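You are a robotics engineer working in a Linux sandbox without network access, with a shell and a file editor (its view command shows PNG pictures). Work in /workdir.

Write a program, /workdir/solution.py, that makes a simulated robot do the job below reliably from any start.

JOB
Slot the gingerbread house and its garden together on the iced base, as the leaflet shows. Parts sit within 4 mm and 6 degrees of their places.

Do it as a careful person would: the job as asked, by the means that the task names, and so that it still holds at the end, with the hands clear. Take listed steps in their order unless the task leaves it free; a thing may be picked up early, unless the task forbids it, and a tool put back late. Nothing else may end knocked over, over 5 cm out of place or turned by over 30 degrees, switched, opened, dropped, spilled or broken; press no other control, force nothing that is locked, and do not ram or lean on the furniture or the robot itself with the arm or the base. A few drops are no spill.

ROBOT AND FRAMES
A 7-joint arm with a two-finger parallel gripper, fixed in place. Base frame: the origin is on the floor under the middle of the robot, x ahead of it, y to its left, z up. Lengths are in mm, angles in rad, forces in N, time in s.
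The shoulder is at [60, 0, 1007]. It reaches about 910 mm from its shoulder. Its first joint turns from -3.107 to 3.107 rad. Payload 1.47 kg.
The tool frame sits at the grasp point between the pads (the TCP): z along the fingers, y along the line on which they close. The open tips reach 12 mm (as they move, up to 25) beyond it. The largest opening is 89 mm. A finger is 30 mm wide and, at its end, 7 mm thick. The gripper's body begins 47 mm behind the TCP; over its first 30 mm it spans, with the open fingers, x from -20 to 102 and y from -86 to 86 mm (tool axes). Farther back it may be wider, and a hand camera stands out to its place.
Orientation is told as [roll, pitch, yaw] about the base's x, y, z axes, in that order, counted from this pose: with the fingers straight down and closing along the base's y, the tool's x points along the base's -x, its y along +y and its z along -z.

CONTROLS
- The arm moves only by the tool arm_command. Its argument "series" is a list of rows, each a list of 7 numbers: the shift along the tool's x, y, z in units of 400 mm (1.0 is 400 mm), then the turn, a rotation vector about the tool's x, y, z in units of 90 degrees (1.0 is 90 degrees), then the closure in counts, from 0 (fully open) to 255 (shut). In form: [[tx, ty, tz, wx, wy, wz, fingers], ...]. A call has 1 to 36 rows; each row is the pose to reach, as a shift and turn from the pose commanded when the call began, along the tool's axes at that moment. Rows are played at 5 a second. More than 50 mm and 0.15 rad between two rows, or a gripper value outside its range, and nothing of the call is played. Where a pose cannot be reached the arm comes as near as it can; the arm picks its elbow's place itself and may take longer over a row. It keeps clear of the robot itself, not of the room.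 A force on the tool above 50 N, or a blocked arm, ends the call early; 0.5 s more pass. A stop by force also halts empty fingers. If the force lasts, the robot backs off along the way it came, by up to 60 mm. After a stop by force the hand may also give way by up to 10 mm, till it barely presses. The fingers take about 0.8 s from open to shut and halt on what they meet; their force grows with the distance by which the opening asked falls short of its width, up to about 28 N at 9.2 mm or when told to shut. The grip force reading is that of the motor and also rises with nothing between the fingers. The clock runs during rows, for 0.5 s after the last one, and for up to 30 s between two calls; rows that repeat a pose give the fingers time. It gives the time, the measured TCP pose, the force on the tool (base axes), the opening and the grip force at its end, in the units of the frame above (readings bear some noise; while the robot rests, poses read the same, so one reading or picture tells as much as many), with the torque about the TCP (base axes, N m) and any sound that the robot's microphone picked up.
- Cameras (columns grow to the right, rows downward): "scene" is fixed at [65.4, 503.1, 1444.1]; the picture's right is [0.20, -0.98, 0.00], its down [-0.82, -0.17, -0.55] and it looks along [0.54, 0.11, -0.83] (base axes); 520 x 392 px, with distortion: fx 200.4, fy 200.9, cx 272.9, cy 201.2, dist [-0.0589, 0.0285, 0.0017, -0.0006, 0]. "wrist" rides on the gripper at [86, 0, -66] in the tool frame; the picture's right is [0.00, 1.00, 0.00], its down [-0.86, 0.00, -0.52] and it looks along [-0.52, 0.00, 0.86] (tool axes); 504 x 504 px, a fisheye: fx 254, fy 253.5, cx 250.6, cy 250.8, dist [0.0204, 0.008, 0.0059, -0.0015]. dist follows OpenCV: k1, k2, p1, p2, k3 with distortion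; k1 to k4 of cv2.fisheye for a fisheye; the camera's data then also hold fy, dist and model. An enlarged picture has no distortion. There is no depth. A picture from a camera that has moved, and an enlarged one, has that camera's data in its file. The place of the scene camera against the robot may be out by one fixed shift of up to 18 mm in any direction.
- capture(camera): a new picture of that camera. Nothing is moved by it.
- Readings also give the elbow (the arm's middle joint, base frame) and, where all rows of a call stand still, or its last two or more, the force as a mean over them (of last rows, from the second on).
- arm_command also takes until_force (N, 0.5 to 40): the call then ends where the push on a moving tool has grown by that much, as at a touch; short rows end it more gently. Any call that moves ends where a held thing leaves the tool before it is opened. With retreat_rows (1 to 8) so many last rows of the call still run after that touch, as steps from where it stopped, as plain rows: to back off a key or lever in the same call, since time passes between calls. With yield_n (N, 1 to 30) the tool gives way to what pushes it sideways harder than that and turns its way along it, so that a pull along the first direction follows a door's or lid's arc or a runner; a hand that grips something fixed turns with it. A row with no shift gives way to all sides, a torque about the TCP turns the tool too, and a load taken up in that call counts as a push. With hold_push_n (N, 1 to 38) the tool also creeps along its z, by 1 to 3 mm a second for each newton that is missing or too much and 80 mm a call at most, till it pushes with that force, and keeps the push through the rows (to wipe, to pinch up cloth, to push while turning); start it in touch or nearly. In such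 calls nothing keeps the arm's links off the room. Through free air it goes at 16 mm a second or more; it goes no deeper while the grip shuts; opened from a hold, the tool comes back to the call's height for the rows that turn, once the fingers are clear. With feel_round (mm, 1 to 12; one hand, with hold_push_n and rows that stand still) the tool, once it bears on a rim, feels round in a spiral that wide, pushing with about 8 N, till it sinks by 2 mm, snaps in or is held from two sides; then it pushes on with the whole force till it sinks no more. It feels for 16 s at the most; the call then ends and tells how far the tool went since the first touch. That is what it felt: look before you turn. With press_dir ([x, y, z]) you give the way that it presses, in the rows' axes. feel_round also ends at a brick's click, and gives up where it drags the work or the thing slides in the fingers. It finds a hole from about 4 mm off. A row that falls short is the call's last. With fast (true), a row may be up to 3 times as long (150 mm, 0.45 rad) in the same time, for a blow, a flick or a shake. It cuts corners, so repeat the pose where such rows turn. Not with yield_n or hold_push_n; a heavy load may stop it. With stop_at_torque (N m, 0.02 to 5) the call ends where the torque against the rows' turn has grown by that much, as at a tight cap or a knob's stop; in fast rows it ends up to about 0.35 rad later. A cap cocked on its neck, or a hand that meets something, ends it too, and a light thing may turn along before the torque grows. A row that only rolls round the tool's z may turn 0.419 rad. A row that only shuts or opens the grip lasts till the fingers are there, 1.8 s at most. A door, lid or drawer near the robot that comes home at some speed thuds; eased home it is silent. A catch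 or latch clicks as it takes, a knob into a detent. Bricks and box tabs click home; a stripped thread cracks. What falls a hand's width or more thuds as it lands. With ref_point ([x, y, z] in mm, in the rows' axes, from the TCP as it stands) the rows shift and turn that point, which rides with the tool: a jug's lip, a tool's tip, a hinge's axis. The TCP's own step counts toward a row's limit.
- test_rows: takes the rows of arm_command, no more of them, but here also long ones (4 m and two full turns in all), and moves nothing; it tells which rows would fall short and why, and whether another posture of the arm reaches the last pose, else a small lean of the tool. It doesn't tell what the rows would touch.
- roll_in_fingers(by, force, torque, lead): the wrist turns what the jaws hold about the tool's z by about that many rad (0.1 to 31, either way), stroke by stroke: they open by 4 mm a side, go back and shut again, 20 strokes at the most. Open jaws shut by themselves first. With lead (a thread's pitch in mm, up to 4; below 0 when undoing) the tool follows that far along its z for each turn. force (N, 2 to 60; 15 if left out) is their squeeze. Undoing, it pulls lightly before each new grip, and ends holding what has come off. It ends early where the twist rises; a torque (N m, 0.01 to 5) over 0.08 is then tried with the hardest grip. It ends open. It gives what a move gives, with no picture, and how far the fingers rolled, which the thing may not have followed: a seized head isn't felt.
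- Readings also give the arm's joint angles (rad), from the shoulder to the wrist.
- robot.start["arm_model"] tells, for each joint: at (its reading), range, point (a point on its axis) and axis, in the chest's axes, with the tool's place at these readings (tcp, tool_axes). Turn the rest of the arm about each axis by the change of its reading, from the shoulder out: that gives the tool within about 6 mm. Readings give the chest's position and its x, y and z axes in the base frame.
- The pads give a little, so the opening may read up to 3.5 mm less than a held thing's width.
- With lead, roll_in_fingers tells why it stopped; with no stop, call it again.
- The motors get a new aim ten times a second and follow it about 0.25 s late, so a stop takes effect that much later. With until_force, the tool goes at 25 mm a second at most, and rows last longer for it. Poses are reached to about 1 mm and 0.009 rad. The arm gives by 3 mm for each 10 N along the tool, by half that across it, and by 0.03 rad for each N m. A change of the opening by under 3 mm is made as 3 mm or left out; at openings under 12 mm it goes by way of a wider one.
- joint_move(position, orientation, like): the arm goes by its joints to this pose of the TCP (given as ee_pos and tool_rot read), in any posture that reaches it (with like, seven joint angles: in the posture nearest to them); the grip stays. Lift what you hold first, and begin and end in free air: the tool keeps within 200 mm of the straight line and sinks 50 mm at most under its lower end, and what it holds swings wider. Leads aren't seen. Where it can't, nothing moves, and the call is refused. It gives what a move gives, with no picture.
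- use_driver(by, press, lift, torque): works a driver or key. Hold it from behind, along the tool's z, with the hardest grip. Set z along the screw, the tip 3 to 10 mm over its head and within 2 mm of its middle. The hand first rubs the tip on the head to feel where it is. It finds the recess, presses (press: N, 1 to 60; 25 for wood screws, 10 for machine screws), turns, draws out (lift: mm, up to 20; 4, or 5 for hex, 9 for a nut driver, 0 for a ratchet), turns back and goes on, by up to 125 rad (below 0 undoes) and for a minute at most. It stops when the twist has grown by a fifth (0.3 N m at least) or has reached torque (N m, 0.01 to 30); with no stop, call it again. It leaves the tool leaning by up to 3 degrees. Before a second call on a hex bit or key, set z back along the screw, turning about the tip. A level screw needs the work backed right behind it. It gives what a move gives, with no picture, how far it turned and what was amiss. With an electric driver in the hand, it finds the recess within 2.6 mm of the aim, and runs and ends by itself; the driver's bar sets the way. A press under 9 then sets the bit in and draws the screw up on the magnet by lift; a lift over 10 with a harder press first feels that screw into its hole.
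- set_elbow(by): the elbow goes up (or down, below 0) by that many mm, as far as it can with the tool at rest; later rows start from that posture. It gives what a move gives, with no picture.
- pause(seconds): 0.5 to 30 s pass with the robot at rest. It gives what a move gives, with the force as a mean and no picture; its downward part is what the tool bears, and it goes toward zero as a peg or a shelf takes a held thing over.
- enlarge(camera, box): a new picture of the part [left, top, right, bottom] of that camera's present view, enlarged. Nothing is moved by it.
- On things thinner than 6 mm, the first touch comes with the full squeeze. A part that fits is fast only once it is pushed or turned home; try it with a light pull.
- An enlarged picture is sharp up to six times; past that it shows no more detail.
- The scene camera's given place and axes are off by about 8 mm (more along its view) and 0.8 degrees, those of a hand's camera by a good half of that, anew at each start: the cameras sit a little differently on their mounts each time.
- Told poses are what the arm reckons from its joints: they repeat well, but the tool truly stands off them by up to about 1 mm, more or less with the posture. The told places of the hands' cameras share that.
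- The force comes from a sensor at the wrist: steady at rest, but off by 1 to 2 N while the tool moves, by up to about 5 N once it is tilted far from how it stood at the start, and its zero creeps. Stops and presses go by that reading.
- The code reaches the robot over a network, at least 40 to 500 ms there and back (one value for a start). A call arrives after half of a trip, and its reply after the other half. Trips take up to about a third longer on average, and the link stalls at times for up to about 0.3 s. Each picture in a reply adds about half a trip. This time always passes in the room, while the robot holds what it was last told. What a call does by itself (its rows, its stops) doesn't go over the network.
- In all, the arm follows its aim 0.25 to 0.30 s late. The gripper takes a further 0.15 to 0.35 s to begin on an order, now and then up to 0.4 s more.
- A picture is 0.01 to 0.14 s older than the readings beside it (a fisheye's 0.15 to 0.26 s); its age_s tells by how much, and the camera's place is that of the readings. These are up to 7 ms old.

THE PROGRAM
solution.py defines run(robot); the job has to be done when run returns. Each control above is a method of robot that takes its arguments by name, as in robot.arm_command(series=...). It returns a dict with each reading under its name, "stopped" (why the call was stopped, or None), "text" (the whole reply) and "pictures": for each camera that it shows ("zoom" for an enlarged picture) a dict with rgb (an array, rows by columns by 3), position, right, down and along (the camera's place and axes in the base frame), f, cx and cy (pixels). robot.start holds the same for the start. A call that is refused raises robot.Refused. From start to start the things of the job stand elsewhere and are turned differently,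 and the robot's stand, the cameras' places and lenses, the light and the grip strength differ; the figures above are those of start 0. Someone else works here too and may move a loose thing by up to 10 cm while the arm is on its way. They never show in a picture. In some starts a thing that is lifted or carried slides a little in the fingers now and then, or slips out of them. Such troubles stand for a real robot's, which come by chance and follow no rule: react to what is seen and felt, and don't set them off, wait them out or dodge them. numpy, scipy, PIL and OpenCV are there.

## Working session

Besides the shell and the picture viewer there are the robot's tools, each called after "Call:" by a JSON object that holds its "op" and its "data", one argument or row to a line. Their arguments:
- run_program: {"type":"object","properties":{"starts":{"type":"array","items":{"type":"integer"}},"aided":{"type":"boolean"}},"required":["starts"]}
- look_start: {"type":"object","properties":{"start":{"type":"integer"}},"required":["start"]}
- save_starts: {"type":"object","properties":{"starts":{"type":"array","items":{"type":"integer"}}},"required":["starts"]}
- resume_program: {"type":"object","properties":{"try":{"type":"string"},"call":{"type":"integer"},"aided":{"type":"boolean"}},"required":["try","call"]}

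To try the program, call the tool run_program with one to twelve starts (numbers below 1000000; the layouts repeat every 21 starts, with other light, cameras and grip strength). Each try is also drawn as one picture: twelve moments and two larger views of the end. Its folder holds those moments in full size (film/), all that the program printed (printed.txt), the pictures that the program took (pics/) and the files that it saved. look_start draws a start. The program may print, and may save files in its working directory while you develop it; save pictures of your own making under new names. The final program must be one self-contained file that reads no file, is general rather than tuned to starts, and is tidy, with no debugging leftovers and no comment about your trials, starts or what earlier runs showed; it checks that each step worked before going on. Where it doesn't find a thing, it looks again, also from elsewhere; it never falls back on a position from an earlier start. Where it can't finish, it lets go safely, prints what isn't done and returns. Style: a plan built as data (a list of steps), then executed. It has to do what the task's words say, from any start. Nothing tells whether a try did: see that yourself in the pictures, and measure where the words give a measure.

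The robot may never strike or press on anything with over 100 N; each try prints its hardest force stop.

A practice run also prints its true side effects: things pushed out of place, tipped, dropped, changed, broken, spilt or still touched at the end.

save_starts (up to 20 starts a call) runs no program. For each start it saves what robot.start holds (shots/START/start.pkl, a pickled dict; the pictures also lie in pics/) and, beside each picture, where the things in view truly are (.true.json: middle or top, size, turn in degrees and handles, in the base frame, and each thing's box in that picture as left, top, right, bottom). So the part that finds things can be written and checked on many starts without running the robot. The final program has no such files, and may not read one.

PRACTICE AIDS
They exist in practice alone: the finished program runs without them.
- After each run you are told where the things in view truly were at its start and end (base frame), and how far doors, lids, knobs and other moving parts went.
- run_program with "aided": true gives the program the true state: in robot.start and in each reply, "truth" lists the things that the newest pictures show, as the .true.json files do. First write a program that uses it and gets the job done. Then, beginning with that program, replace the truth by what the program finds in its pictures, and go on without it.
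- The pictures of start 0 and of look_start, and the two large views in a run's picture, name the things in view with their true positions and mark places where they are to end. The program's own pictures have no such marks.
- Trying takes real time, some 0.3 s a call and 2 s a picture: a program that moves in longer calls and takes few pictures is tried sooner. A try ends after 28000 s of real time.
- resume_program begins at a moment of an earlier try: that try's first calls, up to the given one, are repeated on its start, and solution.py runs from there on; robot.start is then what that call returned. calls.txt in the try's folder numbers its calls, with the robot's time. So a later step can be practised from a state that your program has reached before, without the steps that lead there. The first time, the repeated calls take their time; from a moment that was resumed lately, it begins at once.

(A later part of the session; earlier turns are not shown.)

```bash
cd /workdir; ls; wc -l src/*.py dev/*.py; cat build.sh; cat src/00_head.py src/10_solids.py src/20_shapes.py
```

```text
__pycache__
build.sh
dev
mont.py
pics
runs
shots
solution.py
src
start0
v
   115 src/00_head.py
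   180 src/10_solids.py
   107 src/20_shapes.py
   120 src/30_views.py
   148 src/40_fit.py
   207 src/45_search.py
   215 src/50_arm.py
   165 src/60_plan.py
   209 src/65_grips.py
   454 src/70_scene.py
   127 src/75_insert.py
   211 src/80_build.py
    55 dev/S.py
     2 dev/_state.py
    55 dev/ba0.py
     2 dev/ed.py
   151 dev/hooks.py
    51 dev/kin.py
    21 dev/lay.py
    77 dev/lib0.py
    15 dev/mkresume.py
    12 dev/t1.py
    24 dev/t10.py
    14 dev/t11.py
    16 dev/t12.py
    13 dev/t13.py
    21 dev/t14.py
    17 dev/t15.py
    12 dev/t16.py
    13 dev/t17.py
    12 dev/t18.py
    20 dev/t2.py
    31 dev/t3.py
    30 dev/t4.py
    17 dev/t5.py
    25 dev/t6.py
    10 dev/t7.py
    16 dev/t8.py
    16 dev/t9.py
    30 dev/util.py
    31 dev/x1.py
    22 dev/x10.py
    35 dev/x11.py
    40 dev/x12.py
    29 dev/x13.py
    29 dev/x14.py
    20 dev/x2.py
    24 dev/x3.py
     7 dev/x4.py
    21 dev/x5.py
    15 dev/x6.py
    24 dev/x7.py
    22 dev/x8.py
    26 dev/x9.py
    25 dev/xh.py
  3406 total
#!/bin/bash
# build.sh [extra files appended]
cat /workdir/src/[0-9]*.py "$@" > /workdir/solution.py
"""Builds the gingerbread house and its garden on the iced base, in the leaflet's order.

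Every thing is known by its shape. It is found by its colours, and its pose is then measured by
fitting its outline to the pictures. Lengths are in mm, angles in rad, poses are 4 x 4 matrices.
"""

from collections import namedtuple
from contextlib import suppress
from functools import lru_cache
from itertools import product

import cv2
import numpy as np
from scipy.ndimage import (gaussian_filter, gaussian_filter1d, grey_closing, grey_opening, maximum_filter,
                           minimum_filter, uniform_filter, uniform_filter1d)
from scipy.spatial.transform import Rotation
from scipy.special import expit

X, Y, Z = np.eye(3)
DEG = np.pi / 180


# ---------------------------------------------------------------------------------------------
# Poses
# ---------------------------------------------------------------------------------------------

def unit(v):
    v = np.asarray(v, float)
    return v / (np.linalg.norm(v, axis=-1, keepdims=True) + 1e-12)


def pose(rotation=np.eye(3), position=(0, 0, 0)):
    T = np.eye(4)
    T[:3, :3], T[:3, 3] = rotation, position
    return T


def shift(x=0.0, y=0.0, z=0.0):
    return pose(position=(x, y, z))


def turn(axis, angle):
    return pose(Rotation.from_rotvec(np.multiply(axis, angle)).as_matrix())


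def spot(x, y, z=0.0, yaw=0.0):
    return shift(x, y, z) @ turn(Z, yaw)


def inverse(T):
    return pose(T[:3, :3].T, -T[:3, :3].T @ T[:3, 3])


def twist(step):
    """The pose given by a shift and a rotation vector."""
    return pose(Rotation.from_rotvec(step[3:]).as_matrix(), step[:3])


def between(A, B):
    """The shift and the rotation vector from A to B, in A's axes."""
    T = inverse(A) @ B
    return np.r_[T[:3, 3], Rotation.from_matrix(T[:3, :3]).as_rotvec()]


def apart(A, B):
    """The distance and the angle between two poses."""
    step = between(A, B)
    return np.linalg.norm(step[:3]), np.linalg.norm(step[3:])


def carry(T, points):
    return np.asarray(points, float) @ T[:3, :3].T + T[:3, 3]


def bearing(v):
    return np.arctan2(v[1], v[0])


def wrap(angle):
    return (angle + np.pi) % (2 * np.pi) - np.pi


def ramp(value, low, high):
    return np.clip((value - low) / (high - low), 0, 1)


class Frame:
    """A pose that rides on another one."""

    def __init__(self, local, parent=None):
        self.local, self.parent = local, parent

    @property
    def pose(self):
        return self.local if self.parent is None else self.parent.pose @ self.local

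    @property
    def position(self):
        return self.pose[:3, 3]

    def put(self, T, parent=None):
        self.local, self.parent = (T if parent is None else inverse(parent.pose) @ T), parent

    def rides_on(self, frame):
        return self is frame or (self.parent is not None and self.parent.rides_on(frame))


class Body(Frame):
    """A thing of known shape."""

    def __init__(self, name, shape, local, parent=None):
        super().__init__(local, parent)
        self.name, self.shape = name, shape


# ---------------------------------------------------------------------------------------------
# Solids
# ---------------------------------------------------------------------------------------------

Edges = namedtuple("Edges", "points tangents left right colours")


class Region:
    """The signed distance to a flat outline with holes."""

    def __init__(self, outline, holes=()):
        outline = np.array(outline, float)
        self.cell = max(0.2, np.ptp(outline, axis=0).max() / 700)
        self.low, self.high = outline.min(0) - 20, outline.max(0) + 20
        mask = np.zeros(np.ceil((self.high - self.low) / self.cell).astype(int)[::-1] + 1, np.uint8)
        for fill, loop in [(1, outline)] + [(0, hole) for hole in holes]:
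            corners = np.round((np.array(loop) - self.low) / self.cell * 16).astype(np.int32)
            cv2.fillPoly(mask, [corners], fill, shift=4)
        outside, inside = (cv2.distanceTransform(m, cv2.DIST_L2, 0) for m in (1 - mask, mask))
        self.field = (outside - inside) * self.cell

    def distance(self, u, v):
        near_u, near_v = np.clip(u, self.low[0], self.high[0]), np.clip(v, self.low[1], self.high[1])
        column = ((near_u - self.low[0]) / self.cell + 0.5).astype(int)
        row = ((near_v - self.low[1]) / self.cell + 0.5).astype(int)
        return self.field[row, column] + np.hypot(u - near_u, v - near_v)


def loft_edges(rings, colours, spacing, caps=None):
    """Points along the edges of the skin over a stack of rings, with the normals on both sides."""
    onward = np.roll(rings, -1, 1)
    faces = unit(np.cross(onward[:-1] - rings[1:], onward[1:] - rings[:-1]))
    if caps is None:
        caps = unit([-np.cross(rings[0], onward[0]).sum(0), np.cross(rings[-1], onward[-1]).sum(0)])
    bands = np.concatenate([np.broadcast_to(caps[0], faces[:1].shape), faces,
                            np.broadcast_to(caps[1], faces[:1].shape)])
    colours = np.broadcast_to(colours, len(rings))[:, None].repeat(rings.shape[1], 1)
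    around, along = (rings, onward, bands[:-1], bands[1:]), (rings[:-1], rings[1:], np.roll(faces, 1, 1), faces)
    start, end, left, right = (np.r_[a.reshape(-1, 3), b.reshape(-1, 3)] for a, b in zip(around, along))
    colours = np.r_[colours.ravel(), colours[:-1].ravel()]
    counts = np.ceil(np.linalg.norm(end - start, axis=1) / spacing).astype(int)
    edge = np.repeat(np.arange(len(counts)), counts)
    share = (np.arange(len(edge)) - (np.cumsum(counts) - counts)[edge] + 0.5) / counts[edge]
    points = start[edge] + share[:, None] * (end - start)[edge]
    return Edges(points, unit(end - start)[edge], left[edge], right[edge], colours[edge])


def joined(edge_sets):
    return Edges(*(np.concatenate(field) for field in zip(*edge_sets)))


def counterclockwise(loop):
    loop = np.array(loop, float)
    onward = np.roll(loop, -1, 0)
    return loop if (loop[:, 0] * onward[:, 1] - loop[:, 1] * onward[:, 0]).sum() > 0 else loop[::-1]


class Solid:
    """A piece of a shape: its edges, and the signed distance to it."""

    def __init__(self, colour, edges, field, frame, low, high):
        self.colour, self.field, self.frame, self.back = colour, field, frame, inverse(frame)
        self.low, self.high = np.array(low, float), np.array(high, float)
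        self.corners = carry(frame, list(product(*zip(low, high))))
        self.edges = Edges(carry(frame, edges.points), *(v @ frame[:3, :3].T for v in edges[1:4]), edges.colours)

    def distance(self, points, cap):
        points = carry(self.back, points)
        near = ((points > self.low - cap) & (points < self.high + cap)).all(-1)
        distance = np.full(near.shape, float(cap))
        distance[near] = np.minimum(self.field(points[near]), cap)
        return distance

    def hit(self, origin, rays, margin):
        """How far each ray goes till it comes within the margin of the solid."""
        origin, rays = carry(self.back, origin), rays @ self.frame[:3, :3] + 1e-9
        a, b = (self.low - margin - origin) / rays, (self.high + margin - origin) / rays
        enter, leave = np.maximum(np.minimum(a, b).max(1), 0), np.maximum(a, b).min(1)
        depth, through = np.full(len(rays), np.inf), np.flatnonzero(leave > enter)
        if len(through):
            steps = np.linspace(enter[through], leave[through], 40, axis=1)
            inside = self.field(origin + steps[..., None] * rays[through, None]) < margin
            depth[through] = np.where(inside, steps, np.inf).min(1)
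        return depth


def prism(colour, outline, bottom, top, holes=(), frame=np.eye(4), spacing=1.5, rims_only=False):
    """An outline drawn out along z. With rims_only it is known by the rims of its top face alone."""
    region = Region(outline, holes)

    def field(p):
        across, along = region.distance(p[..., 0], p[..., 1]), np.maximum(bottom - p[..., 2], p[..., 2] - top)
        return np.hypot(np.maximum(across, 0), np.maximum(along, 0)) + np.minimum(np.maximum(across, along), 0)

    loops = [counterclockwise(outline)] + [counterclockwise(hole)[::-1] for hole in holes]
    rings = [np.array([np.c_[loop, np.full(len(loop), z)] for z in (bottom, top)]) for loop in loops]
    edges = joined(loft_edges(ring, colour, spacing, (-Z, Z)) for ring in rings)
    if rims_only:
        edges = Edges(*(column[edges.right[:, 2] > 0.9] for column in edges))
        edges = edges._replace(left=0.01 * edges.left - Z)
    return Solid(colour, edges, field, frame, [*loops[0].min(0), bottom], [*loops[0].max(0), top])


def lathe(colour, profile, frame=np.eye(4), sides=24, spacing=2.0):
    """The solid swept by a profile of (radius, height), listed from the bottom up."""
    region = Region(mirrored(profile))
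    rings = np.array([np.c_[circle(r, count=sides), np.full(sides, z)] for r, z in profile])
    return Solid(colour, loft_edges(rings, colour, spacing),
                 lambda p: region.distance(np.hypot(p[..., 0], p[..., 1]), p[..., 2]),
                 frame, rings.min((0, 1)), rings.max((0, 1)))


def circle(radius, x=0.0, y=0.0, count=24, first=0.0, last=None):
    angles = np.linspace(0, 2 * np.pi, count, endpoint=False) if last is None else np.linspace(first, last, count)
    return np.c_[x + radius * np.cos(angles), y + radius * np.sin(angles)]


def rectangle(length, width, x=0.0, y=0.0, corner=0.0):
    return np.concatenate([
        circle(corner, x + sx * (length / 2 - corner), y + sy * (width / 2 - corner),
               5 if corner else 1, k * np.pi / 2, (k + 1) * np.pi / 2)
        for k, (sx, sy) in enumerate([(1, 1), (-1, 1), (-1, -1), (1, -1)])])


def mirrored(half):
    """The whole outline from its right half, listed from the bottom up."""
    half = np.array(half, float)
    return np.r_[half, half[half[:, 0] > 0][::-1] * (-1, 1)]


class Shape:
    """A union of solids. The more gloss, the more its edges count even where their colour is off."""

    def __init__(self, *solids, gloss=0.0):
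        self.solids, self.gloss = solids, gloss
        self.low = np.min([solid.corners.min(0) for solid in solids], 0)
        self.high = np.max([solid.corners.max(0) for solid in solids], 0)
        self.centre, self.radius = (self.low + self.high) / 2, np.linalg.norm(self.high - self.low) / 2
        edges = joined(solid.edges for solid in solids)
        on_skin = np.abs(self.distance(edges.points)) < 0.7
        self.edges = Edges(*(field[on_skin] for field in edges))
        _, sparse = np.unique(np.round(self.edges.points / 3), axis=0, return_index=True)
        self.points = self.edges.points[sparse]

    def distance(self, points, cap=3.0):
        """The signed distance of the points, told up to the cap."""
        near = ((points > self.low - cap) & (points < self.high + cap)).all(-1)
        distance = np.full(near.shape, float(cap))
        if near.any():
            distance[near] = np.min([solid.distance(points[near], cap) for solid in self.solids], 0)
        return distance


def carry_many(poses, points):
    return points @ poses[:, :3, :3].transpose(0, 2, 1) + poses[:, None, :3, 3]


def stood(shape, T):
    """The pose of a shape, turned as T, with its middle over the origin and its lowest point at z = 0."""
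    points = carry(T, shape.edges.points)
    return shift(*-carry(T, shape.centre)[:2], -points[:, 2].min()) @ T


def clearance(shape, poses, bodies, cap):
    """The least distance from the bodies of a shape at each of the poses, told up to the cap."""
    poses = np.reshape(poses, (-1, 4, 4))
    least = np.full(len(poses), float(cap))
    for body in bodies:
        there = inverse(body.pose) @ poses
        back = np.linalg.inv(there)
        near = least > -1
        for one, other, placed in ((shape, body.shape, there), (body.shape, shape, back)):
            corners = carry_many(placed, np.array(list(product(*zip(one.low, one.high)))))
            near &= ((corners.min(1) < other.high + cap) & (corners.max(1) > other.low - cap)).all(1)
        for one, other, placed in ((shape, body.shape, there), (body.shape, shape, back)):
            if near.any():
                least[near] = np.minimum(least[near], other.distance(carry_many(placed[near], one.points), cap).min(1))
    return least


# ---------------------------------------------------------------------------------------------
# The kit, and the hand
# ---------------------------------------------------------------------------------------------

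BROWN, CHOCOLATE, DARK_GREEN, LIGHT_GREEN, RED, WHITE, MINT, ORANGE, INK, PLAIN = range(10)
BLACK = CHOCOLATE

THICK = 6.0
PLAY = 1.2
BOARD = 20.0
DEPTH = 9.0
STOCK_DEPTH = 11.0
SLOPE = 40 * DEG
UPRIGHT = turn(X, np.pi / 2)
SIDEWAYS = pose(np.c_[Y, Z, X])


def plate(colour, half):
    """A flat part that stands on the origin, along x."""
    return Shape(prism(colour, mirrored(half), -THICK / 2, THICK / 2, frame=UPRIGHT))


def slot(length, x, y):
    return rectangle(length + 1.6, THICK + PLAY, x, y)


def slot_across(length, x, y):
    return rectangle(THICK + PLAY, length + 1.6, x, y)


def iced_base():
    holes = [slot(30, 0, -12), circle(12.25, -112, 70), slot(120, 0, 0), slot(120, 0, 80)]
    for side in (-1, 1):
        holes += [slot_across(112, 45 * side, 40), slot(70, 78 * side, -94), circle(4.5, 34 * side, -58),
                  slot(30, 102 * side, -35), slot_across(30, 102 * side, -35)]
    return Shape(prism(WHITE, rectangle(268, 218, corner=15), -DEPTH, 0, holes, spacing=2, rims_only=True),
                 prism(PLAIN, rectangle(280, 230), -BOARD - 1, -DEPTH, spacing=5),
                 *(prism(BROWN, circle(8, 0, -32 - 21 * k), -0.5, 0.3) for k in range(4)))


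def candy_cane():
    shaft = [(3.7, z) for z in np.linspace(0, 53, 14)]
    solids = [lathe(PLAIN, shaft[::13], sides=16)]
    solids += [lathe(RED, shaft[k:k + 2], sides=16, spacing=1.1) for k in range(1, 13, 2)]
    crook = np.r_[circle(9, 9, 53, 8, np.pi, 0), [(18, 49)]]
    for colour, start, end in zip([RED, WHITE] * 4, crook, crook[1:]):
        frame = shift(start[0], 0, start[1]) @ turn(Y, np.arctan2(*(end - start)))
        solids.append(lathe(colour, [(4, 0), (4, np.linalg.norm(end - start))], frame, 16, 1.1))
    return Shape(*solids)


def sugar_snowman():
    return Shape(
        lathe(WHITE, [(11.5, 0), (11.5, 10), (14, 12.5), (15, 16.5), (14.2, 21.5), (12, 26), (9.5, 29)]),
        lathe(RED, [(10.2, 29), (10.8, 30.5), (10.2, 32)]),
        lathe(WHITE, [(9, 32), (10.6, 35), (11, 38), (10.4, 41.5), (8.5, 45)]),
        lathe(CHOCOLATE, [(11.7, 45), (11.7, 47)]),
        lathe(CHOCOLATE, [(7, 47), (7, 57)]),
        lathe(ORANGE, [(1.3, 10), (1.3, 15)], shift(z=38) @ UPRIGHT, 12, 0.7), gloss=0.7)


TREE = [(15, 0), (15, 12), (27, 12), (16.7, 31), (22.7, 31), (12.3, 49), (17.4, 49)]
WALL = plate(BROWN, [(56, 0), (56, 62), (45, 62), (43.6, 59), (43.6, 31), (36.4, 31), (36.4, 59), (35, 62)])
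GABLE = plate(BROWN, [(40, 0), (41.4, 3), (41.4, 32), (48.6, 32), (48.6, 3), (50, 0), (60, 0), (60, 58), (40.2, 74.6),
                      (45.3, 80.6), (46, 83.9), (38.3, 90.3), (35, 89.2), (30.2, 83), (0, 108.3)])
DOOR = plate(CHOCOLATE, np.r_[[(15, 0)], circle(15, 0, 34, 5, 0, np.pi / 2).round(6)])
FENCE = plate(BROWN, [(35, 0), (35, 29.6), (28, 36.4), (21, 29.5), (14, 36.4), (7, 29.5), (0, 36.4)])
DARK_TREE = plate(DARK_GREEN, TREE + [(6.7, 66), (5, 66), (3.6, 63), (3.6, 33)])
LIGHT_TREE = plate(LIGHT_GREEN, [(3.6, 34.6), (3.6, 3), (5, 0)] + TREE + [(0, 76)])
ROOF = Shape(prism(BROWN, rectangle(90, 124), 0, THICK, [rectangle(16, 8.4, 0, y) for y in (-40, 40)]),
             lathe(RED, [(9, 6), (9, 16), (7.5, 20.5), (4.5, 23), (0.5, 24)]))
CHIMNEY = Shape(prism(BROWN, mirrored([(0, 11.5), (14.8, 0), (14.8, 38)]), -13, 13, frame=UPRIGHT),
                prism(WHITE, rectangle(31.4, 27.2, corner=1.5), 38, 40))
CANE = candy_cane()
SNOWMAN = sugar_snowman()
BASE = iced_base()
RACK = Shape(prism(WHITE, rectangle(272, 300, 0, -115, 12), -BOARD, 0, spacing=3, rims_only=True))
TRAY = Shape(prism(MINT, rectangle(271, 300, 0, -68, 12), -BOARD, 0, spacing=3, rims_only=True))
LEANING = turn(X, 60 * DEG)
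LEAFLET = Shape(prism(PLAIN, rectangle(430, 305, 0, 150), -4, 4, frame=LEANING, spacing=4),
                prism(PLAIN, rectangle(430, 150, 0, 75), 0, 3, spacing=8))
TABLE = Shape(prism(PLAIN, rectangle(3000, 3000), -40, 0, spacing=3000))


def fingertip(opening):
    return np.interp(opening, [22, 47, 70, 89], [25, 23.5, 19, 12])


@lru_cache(maxsize=None)
def hand(opening):
    """The gripper, the hand camera and the wrist, in the tool frame."""
    pad, tip = opening / 2, fingertip(opening)
    knuckle = np.interp(opening, [0, 22, 47, 89], [53, 62, 73, 86])
    solids = [prism(BLACK, mirrored([(22, -45), (26, -52), (38, -110), (38, -165)]), -54, 54, frame=UPRIGHT, spacing=3),
              prism(BLACK, rectangle(24, 30, -47), -125, -82, spacing=3),
              lathe(BLACK, [(46, -300), (46, -165)], spacing=6)]
    for side in (-1, 1):
        links = [(pad + 1, tip - 40), (pad + 16, tip - 38), (pad + 22, tip - 44), (knuckle - 6, tip - 62),
                 (knuckle, tip - 68), (knuckle, tip - 80), (pad + 1, tip - 80)]
        solids += [prism(BLACK, rectangle(30, 7, 0, side * (pad + 3.5)), tip - 40, tip, spacing=3),
                   prism(BLACK, rectangle(20, 7, 0, side * (pad + 10.5)), tip - 45, tip - 8, spacing=3),
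                   prism(BLACK, np.multiply(links, (side, 1)), -18, 18, frame=SIDEWAYS, spacing=3)]
    camera = prism(BLACK, [(30, -135), (30, -100), (74, -66), (100, -62), (111, -75), (111, -110)], -18, 18,
                   frame=UPRIGHT, spacing=3)
    return Shape(*solids), Shape(*solids, camera)
```

```bash
cd /workdir; cat src/30_views.py src/40_fit.py
```

```text
# ---------------------------------------------------------------------------------------------
# Pictures
# ---------------------------------------------------------------------------------------------

def likeness(colour, pixels):
    """How much white-balanced pixels, with white near 1, look like one of the kit's colours."""
    top, bottom = pixels.max(-1), pixels.min(-1)
    red, green, blue = np.moveaxis(pixels, -1, 0)
    hue = np.arctan2(np.sqrt(3) * (green - blue), 2 * red - green - blue) / DEG
    strength = (top - bottom) / (top + 0.05)

    def tinted(low, high, least, soft=5):
        return ramp(hue, low - soft, low) * ramp(-hue, -high - soft, -high) * ramp(strength, 0.6 * least, least)

    if colour == BROWN:
        return tinted(13, 36, 0.33)
    if colour == ORANGE:
        return tinted(20, 45, 0.5)
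    if colour == RED:
        return tinted(-14, 6, 0.4)
    if colour == LIGHT_GREEN:
        return tinted(72, 108, 0.35, 8)
    if colour == DARK_GREEN:
        return tinted(120, 160, 0.45, 8)
    if colour == MINT:
        return tinted(115, 165, 0.13, 12) * ramp(-strength, -0.55, -0.42) * ramp(top, 0.2, 0.35)
    if colour == CHOCOLATE:
        return ramp(-top, -0.5, -0.35)
    return ramp(-strength, -0.2, -0.1) * ramp(top, 0.35, 0.55)


class Camera(Frame):
    """Where a camera sits, and the gains that take out its colour cast."""

    def __init__(self, local):
        super().__init__(local)
        self.gains = np.ones(3)


def told_pose(picture):
    axes = np.c_[picture["right"], picture["down"], picture["along"]]
    return pose(Rotation.from_matrix(axes).as_matrix(), picture["position"])


class View:
    """A picture, with the camera that took it, what carried that camera, and the hand as it was."""

    def __init__(self, picture, camera, carrier, hand_body):
        self.picture, self.camera, self.carrier, self.hand = picture, camera, carrier, hand_body
        self.height, self.width = picture["rgb"].shape[:2]
        self.focus = np.array([picture["f"], picture.get("fy", picture["f"])])
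        self.middle = np.array([picture["cx"], picture["cy"]])
        self.balance()

    def balance(self):
        pixels = self.picture["rgb"] * self.camera.gains
        self.pixels = (pixels / max(np.percentile(pixels.min(-1), 85), 110)).astype(np.float32)

    @property
    def pose(self):
        return self.carrier.pose @ self.camera.local

    def project(self, points):
        x, y, z = np.moveaxis(carry(inverse(self.pose), points), -1, 0)
        model, k = self.picture.get("model"), self.picture.get("dist")
        if model == "fisheye":
            radius = np.hypot(x, y) + 1e-9
            angle = np.arctan2(radius, z)
            bent = angle * np.polyval([k[3], k[2], k[1], k[0], 1], np.minimum(angle, 1.5) ** 2) / radius
            a, b = x * bent, y * bent
        else:
            a, b = x / np.maximum(z, 1e-3), y / np.maximum(z, 1e-3)
        if model == "radial":
            square = np.minimum(a * a + b * b, 9)
            bent = np.maximum(np.polyval([k[4], k[1], k[0], 1], square), 0.8)
            a, b = (a * bent + 2 * k[2] * a * b + k[3] * (square + 2 * a * a),
                    b * bent + 2 * k[3] * a * b + k[2] * (square + 2 * b * b))
        return np.stack([a, b], -1) * self.focus + self.middle

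    def shows(self, places, border=2.0):
        inside = ((places > border) & (places < np.array([self.width, self.height]) - 1 - border)).all(-1)
        if self.picture.get("model") == "fisheye":
            inside &= np.linalg.norm(places - self.middle, axis=-1) < 275
        return inside

    def sample(self, places, image=None):
        places = np.clip(places, -10, 1000).astype(np.float32)
        return cv2.remap(self.pixels if image is None else image, places[..., 0], places[..., 1],
                         cv2.INTER_LINEAR, borderMode=cv2.BORDER_REPLICATE)

    def cover(self, bodies, margin=0.0):
        """The pixels that the bodies may cover."""
        mask = np.zeros((self.height, self.width), np.uint8)
        eye = inverse(self.pose)
        for body in bodies:
            for solid in body.shape.solids:
                points = carry(body.pose, solid.edges.points)
                seen = carry(eye, points)
                points = points[unit(seen)[:, 2] > 0.15]
                if len(points) > 2:
                    hull = cv2.convexHull(np.clip(self.project(points), -5000, 5000).astype(np.int32))
                    width = np.clip(2 * margin * self.focus[0] / np.linalg.norm(seen, axis=1).mean(), 1, 80)
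                    cv2.fillConvexPoly(mask, hull, 1)
                    cv2.polylines(mask, [hull], True, 1, int(width))
        return mask

    def trace(self, points, bodies):
        """How far the rays to the points go, and the colour of what they meet."""
        origin = self.pose[:3, 3]
        rays = unit(points - origin)
        depth, colour = np.full(len(rays), np.inf), np.full(len(rays), -1)
        for body in list(bodies) + [self.hand]:
            T = body.pose
            for solid in body.shape.solids:
                hit = solid.hit(carry(inverse(T), origin), rays @ T[:3, :3], 1.5 if body is self.hand else 0)
                colour[hit < depth] = solid.colour
                depth = np.minimum(depth, hit)
        return depth, colour


# ---------------------------------------------------------------------------------------------
# Measuring poses by fitting outlines to pictures
# ---------------------------------------------------------------------------------------------

def freedom(shifts, degrees):
    """How far a frame may be off, along and about its own axes."""
    return np.r_[np.broadcast_to(shifts, 3), np.broadcast_to(degrees, 3) * DEG] + 1e-6


class Outline:
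    """The part of a body's outline that a view should show, and where the picture has it.

    A bright ground eats into an outline and a dark one adds to it: it has grown by that many mm.
    """

    def __init__(self, view, body, scenery, growth):
        self.view, self.body, self.growth = view, body, growth
        T, edges, eye = body.pose, body.shape.edges, view.pose[:3, 3]
        rays = unit(edges.points - carry(inverse(T), eye))
        left, right = (edges.left * rays).sum(1), (edges.right * rays).sum(1)
        across = np.cross(edges.tangents, rays)
        keep = (left * right < 0) & (np.linalg.norm(across, axis=1) > 0.25) & (edges.colours != PLAIN)
        keep &= view.shows(view.project(carry(T, edges.points)), 6)
        outward = unit(across * np.sign((across * (edges.left + edges.right)).sum(1))[:, None])[keep]
        points, colours = edges.points[keep], edges.colours[keep]
        distance = np.linalg.norm(carry(T, points) - eye, axis=1)
        depth, behind = view.trace(carry(T, points + 0.8 * outward), scenery)
        clear = (depth > distance - 1) & ((behind != colours) | (colours == WHITE))
        depth, _ = view.trace(carry(T, points - 0.8 * outward), [b for b in scenery if b is not body])
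        clear &= depth > distance - 1
        self.points, self.outward, self.colours = points[clear], outward[clear], colours[clear]
        self.tangents = edges.tangents[keep][clear]
        self.places = self.normals = self.scales = self.weights = None

    def search(self, reach):
        """Looks for each edge point in the picture, up to reach mm to either side."""
        view, T, points = self.view, self.body.pose, self.points + self.growth * self.outward
        places = view.project(carry(T, points))
        along = unit(view.project(carry(T, points + 0.1 * self.tangents)) - places)
        normals = along[:, ::-1] * (1, -1)
        scales = ((view.project(carry(T, points + 0.1 * self.outward)) - places) * normals).sum(1) / 0.1
        normals, scales = normals * np.sign(scales)[:, None], np.abs(scales)
        span = np.clip(reach * scales, 1.5, 70)
        offsets = np.arange(-np.ceil(span.max()) - 6, np.ceil(span.max()) + 6.1, 0.5)
        line = places[:, None] + offsets[:, None] * normals[:, None]
        profile = sum(view.sample(line + k * along[:, None]) for k in (-1, 0, 1)) / 3
        slope = np.linalg.norm(gaussian_filter1d(profile, 1.6, axis=1, order=1), axis=2)
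        like = np.zeros(slope.shape)
        for colour in np.unique(self.colours):
            like[self.colours == colour] = likeness(colour, profile[self.colours == colour])
        brightness = profile.min(2)
        inner = np.where((offsets < 0) & (offsets > -span[:, None] - 6), brightness, 0).max(1, keepdims=True)
        like *= np.where(self.colours[:, None] == WHITE, ramp(brightness / (inner + 0.01), 0.65, 0.85), 1)
        like = uniform_filter1d(like, 4, axis=1)
        peak = (slope >= np.roll(slope, 1, 1)) & (slope > np.roll(slope, -1, 1))
        border = np.maximum(np.roll(like, 5, 1) * (1 - np.roll(like, -6, 1)), self.body.shape.gloss)
        score = peak * ramp(slope, 0.008, 0.05) * border
        score *= (np.abs(offsets) <= span[:, None]) * view.shows(line, 3)
        best = np.argmax(score * (1 - 0.6 * (offsets / span[:, None]) ** 2), 1).clip(1, len(offsets) - 2)
        rows = np.arange(len(best))
        before, at, after = (slope[rows, best + k] for k in (-1, 0, 1))
        found = offsets[best] + 0.25 * np.clip((before - after) / (before - 2 * at + after - 1e-9), -1, 1)
        self.places, self.normals, self.scales = places + found[:, None] * normals, normals, scales + 1e-6
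        self.weights = ramp(score[rows, best], 0.08, 0.5)

    def misses(self):
        """By how many pixels each edge point misses, and how that changes as the point shifts."""
        points = carry(self.body.pose, self.points + self.growth * self.outward)
        places = self.view.project(points + np.r_[np.zeros((1, 3)), 0.01 * np.eye(3)][:, None])
        offsets = ((places - self.places) * self.normals).sum(2)
        return points, offsets[0], (offsets[1:] - offsets[0]).T / 0.01

    def matched(self):
        return self.weights * (np.abs(self.misses()[1]) < 0.6 + 0.45 * self.scales)


class Fit:
    """Moves the free frames till the bodies' outlines lie on the edges in the views.

    An edge has no say in a shift that hardly moves it, such as a shift along a plate seen edge on.
    """

    FAINT, GROWTH = 0.12, 0.15

    def __init__(self, views, bodies, free, scenery, reach, priors=None):
        self.free, self.before = free, {frame: frame.local for frame in free}
        self.priors = self.before | (priors or {})
        self.outlines, self.information = [], None
        reaches = [reach * 0.55 ** k for k in range(8) if reach * 0.55 ** k > 0.8] + [0.7, 0.7]
        for k, reach in enumerate(reaches):
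            if k % 2 == 0:
                growths = {(outline.view, outline.body): outline.growth for outline in self.outlines}
                outlines = [Outline(*pair, scenery, growths.get(pair, 0)) for pair in product(views, bodies)]
                self.outlines = [outline for outline in outlines if len(outline.points) > 3]
            for outline in self.outlines:
                outline.search(reach)
            for tolerance in (0.6, 0.3, 0.2, 0.15):
                self.improve(reach * tolerance)

    def improve(self, tolerance):
        frames, growths = list(self.free), [outline.growth for outline in self.outlines]
        stiffness = np.concatenate([self.free[frame] for frame in frames] + [[self.GROWTH] * len(growths)]) ** -2
        information = np.diag(stiffness)
        pull = stiffness * np.concatenate([between(self.priors[frame], frame.local) for frame in frames] + [growths])
        for outline, which in zip(self.outlines, np.eye(len(growths))):
            points, misses, slopes = outline.misses()
            rates = np.zeros((len(points), len(frames), 6))
            for k, frame in enumerate(frames):
                view = outline.view
                sign = outline.body.rides_on(frame) - (view.carrier.rides_on(frame) or frame is view.camera)
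                if sign:
                    T = view.pose if frame is view.camera else frame.pose
                    own = slopes @ T[:3, :3]
                    own *= np.abs(unit(own)) > self.FAINT
                    rates[:, k] = sign * np.c_[own, np.cross(carry(inverse(T), points), own)]
            rates = np.c_[rates.reshape(len(points), -1), np.outer(outline.scales, which)]
            weights = outline.weights / (1 + (misses / (0.3 + tolerance * outline.scales)) ** 2) ** 2
            weights = weights / (0.7 + 0.2 * outline.scales) ** 2
            information += rates.T @ (weights[:, None] * rates)
            pull += rates.T @ (weights * misses)
        steps, grown = np.split(np.linalg.solve(information, -pull), [6 * len(frames)])
        for frame, step in zip(frames, steps.reshape(-1, 6)):
            frame.local = frame.local @ twist(step)
        for outline, step in zip(self.outlines, grown):
            outline.growth = np.clip(outline.growth + step, -0.7, 0.4)
        self.information = information

    def undo(self):
        for frame, local in self.before.items():
            frame.local = local

    def support(self, body, view=None):
        """How many of the body's edge points were found in their place, and what share that is."""
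        matches = [outline.matched() for outline in self.outlines
                   if outline.body is body and view in (None, outline.view)]
        matches = np.concatenate(matches + [[0]])
        return matches.sum(), matches.mean()

    def finds(self, body):
        found, share = self.support(body)
        return found >= 15 and share >= 0.4

    def spread(self, frame):
        """How far off the frame may still be."""
        k = 6 * list(self.free).index(frame)
        return np.sqrt(np.diag(np.linalg.inv(self.information))[k:k + 6])
```

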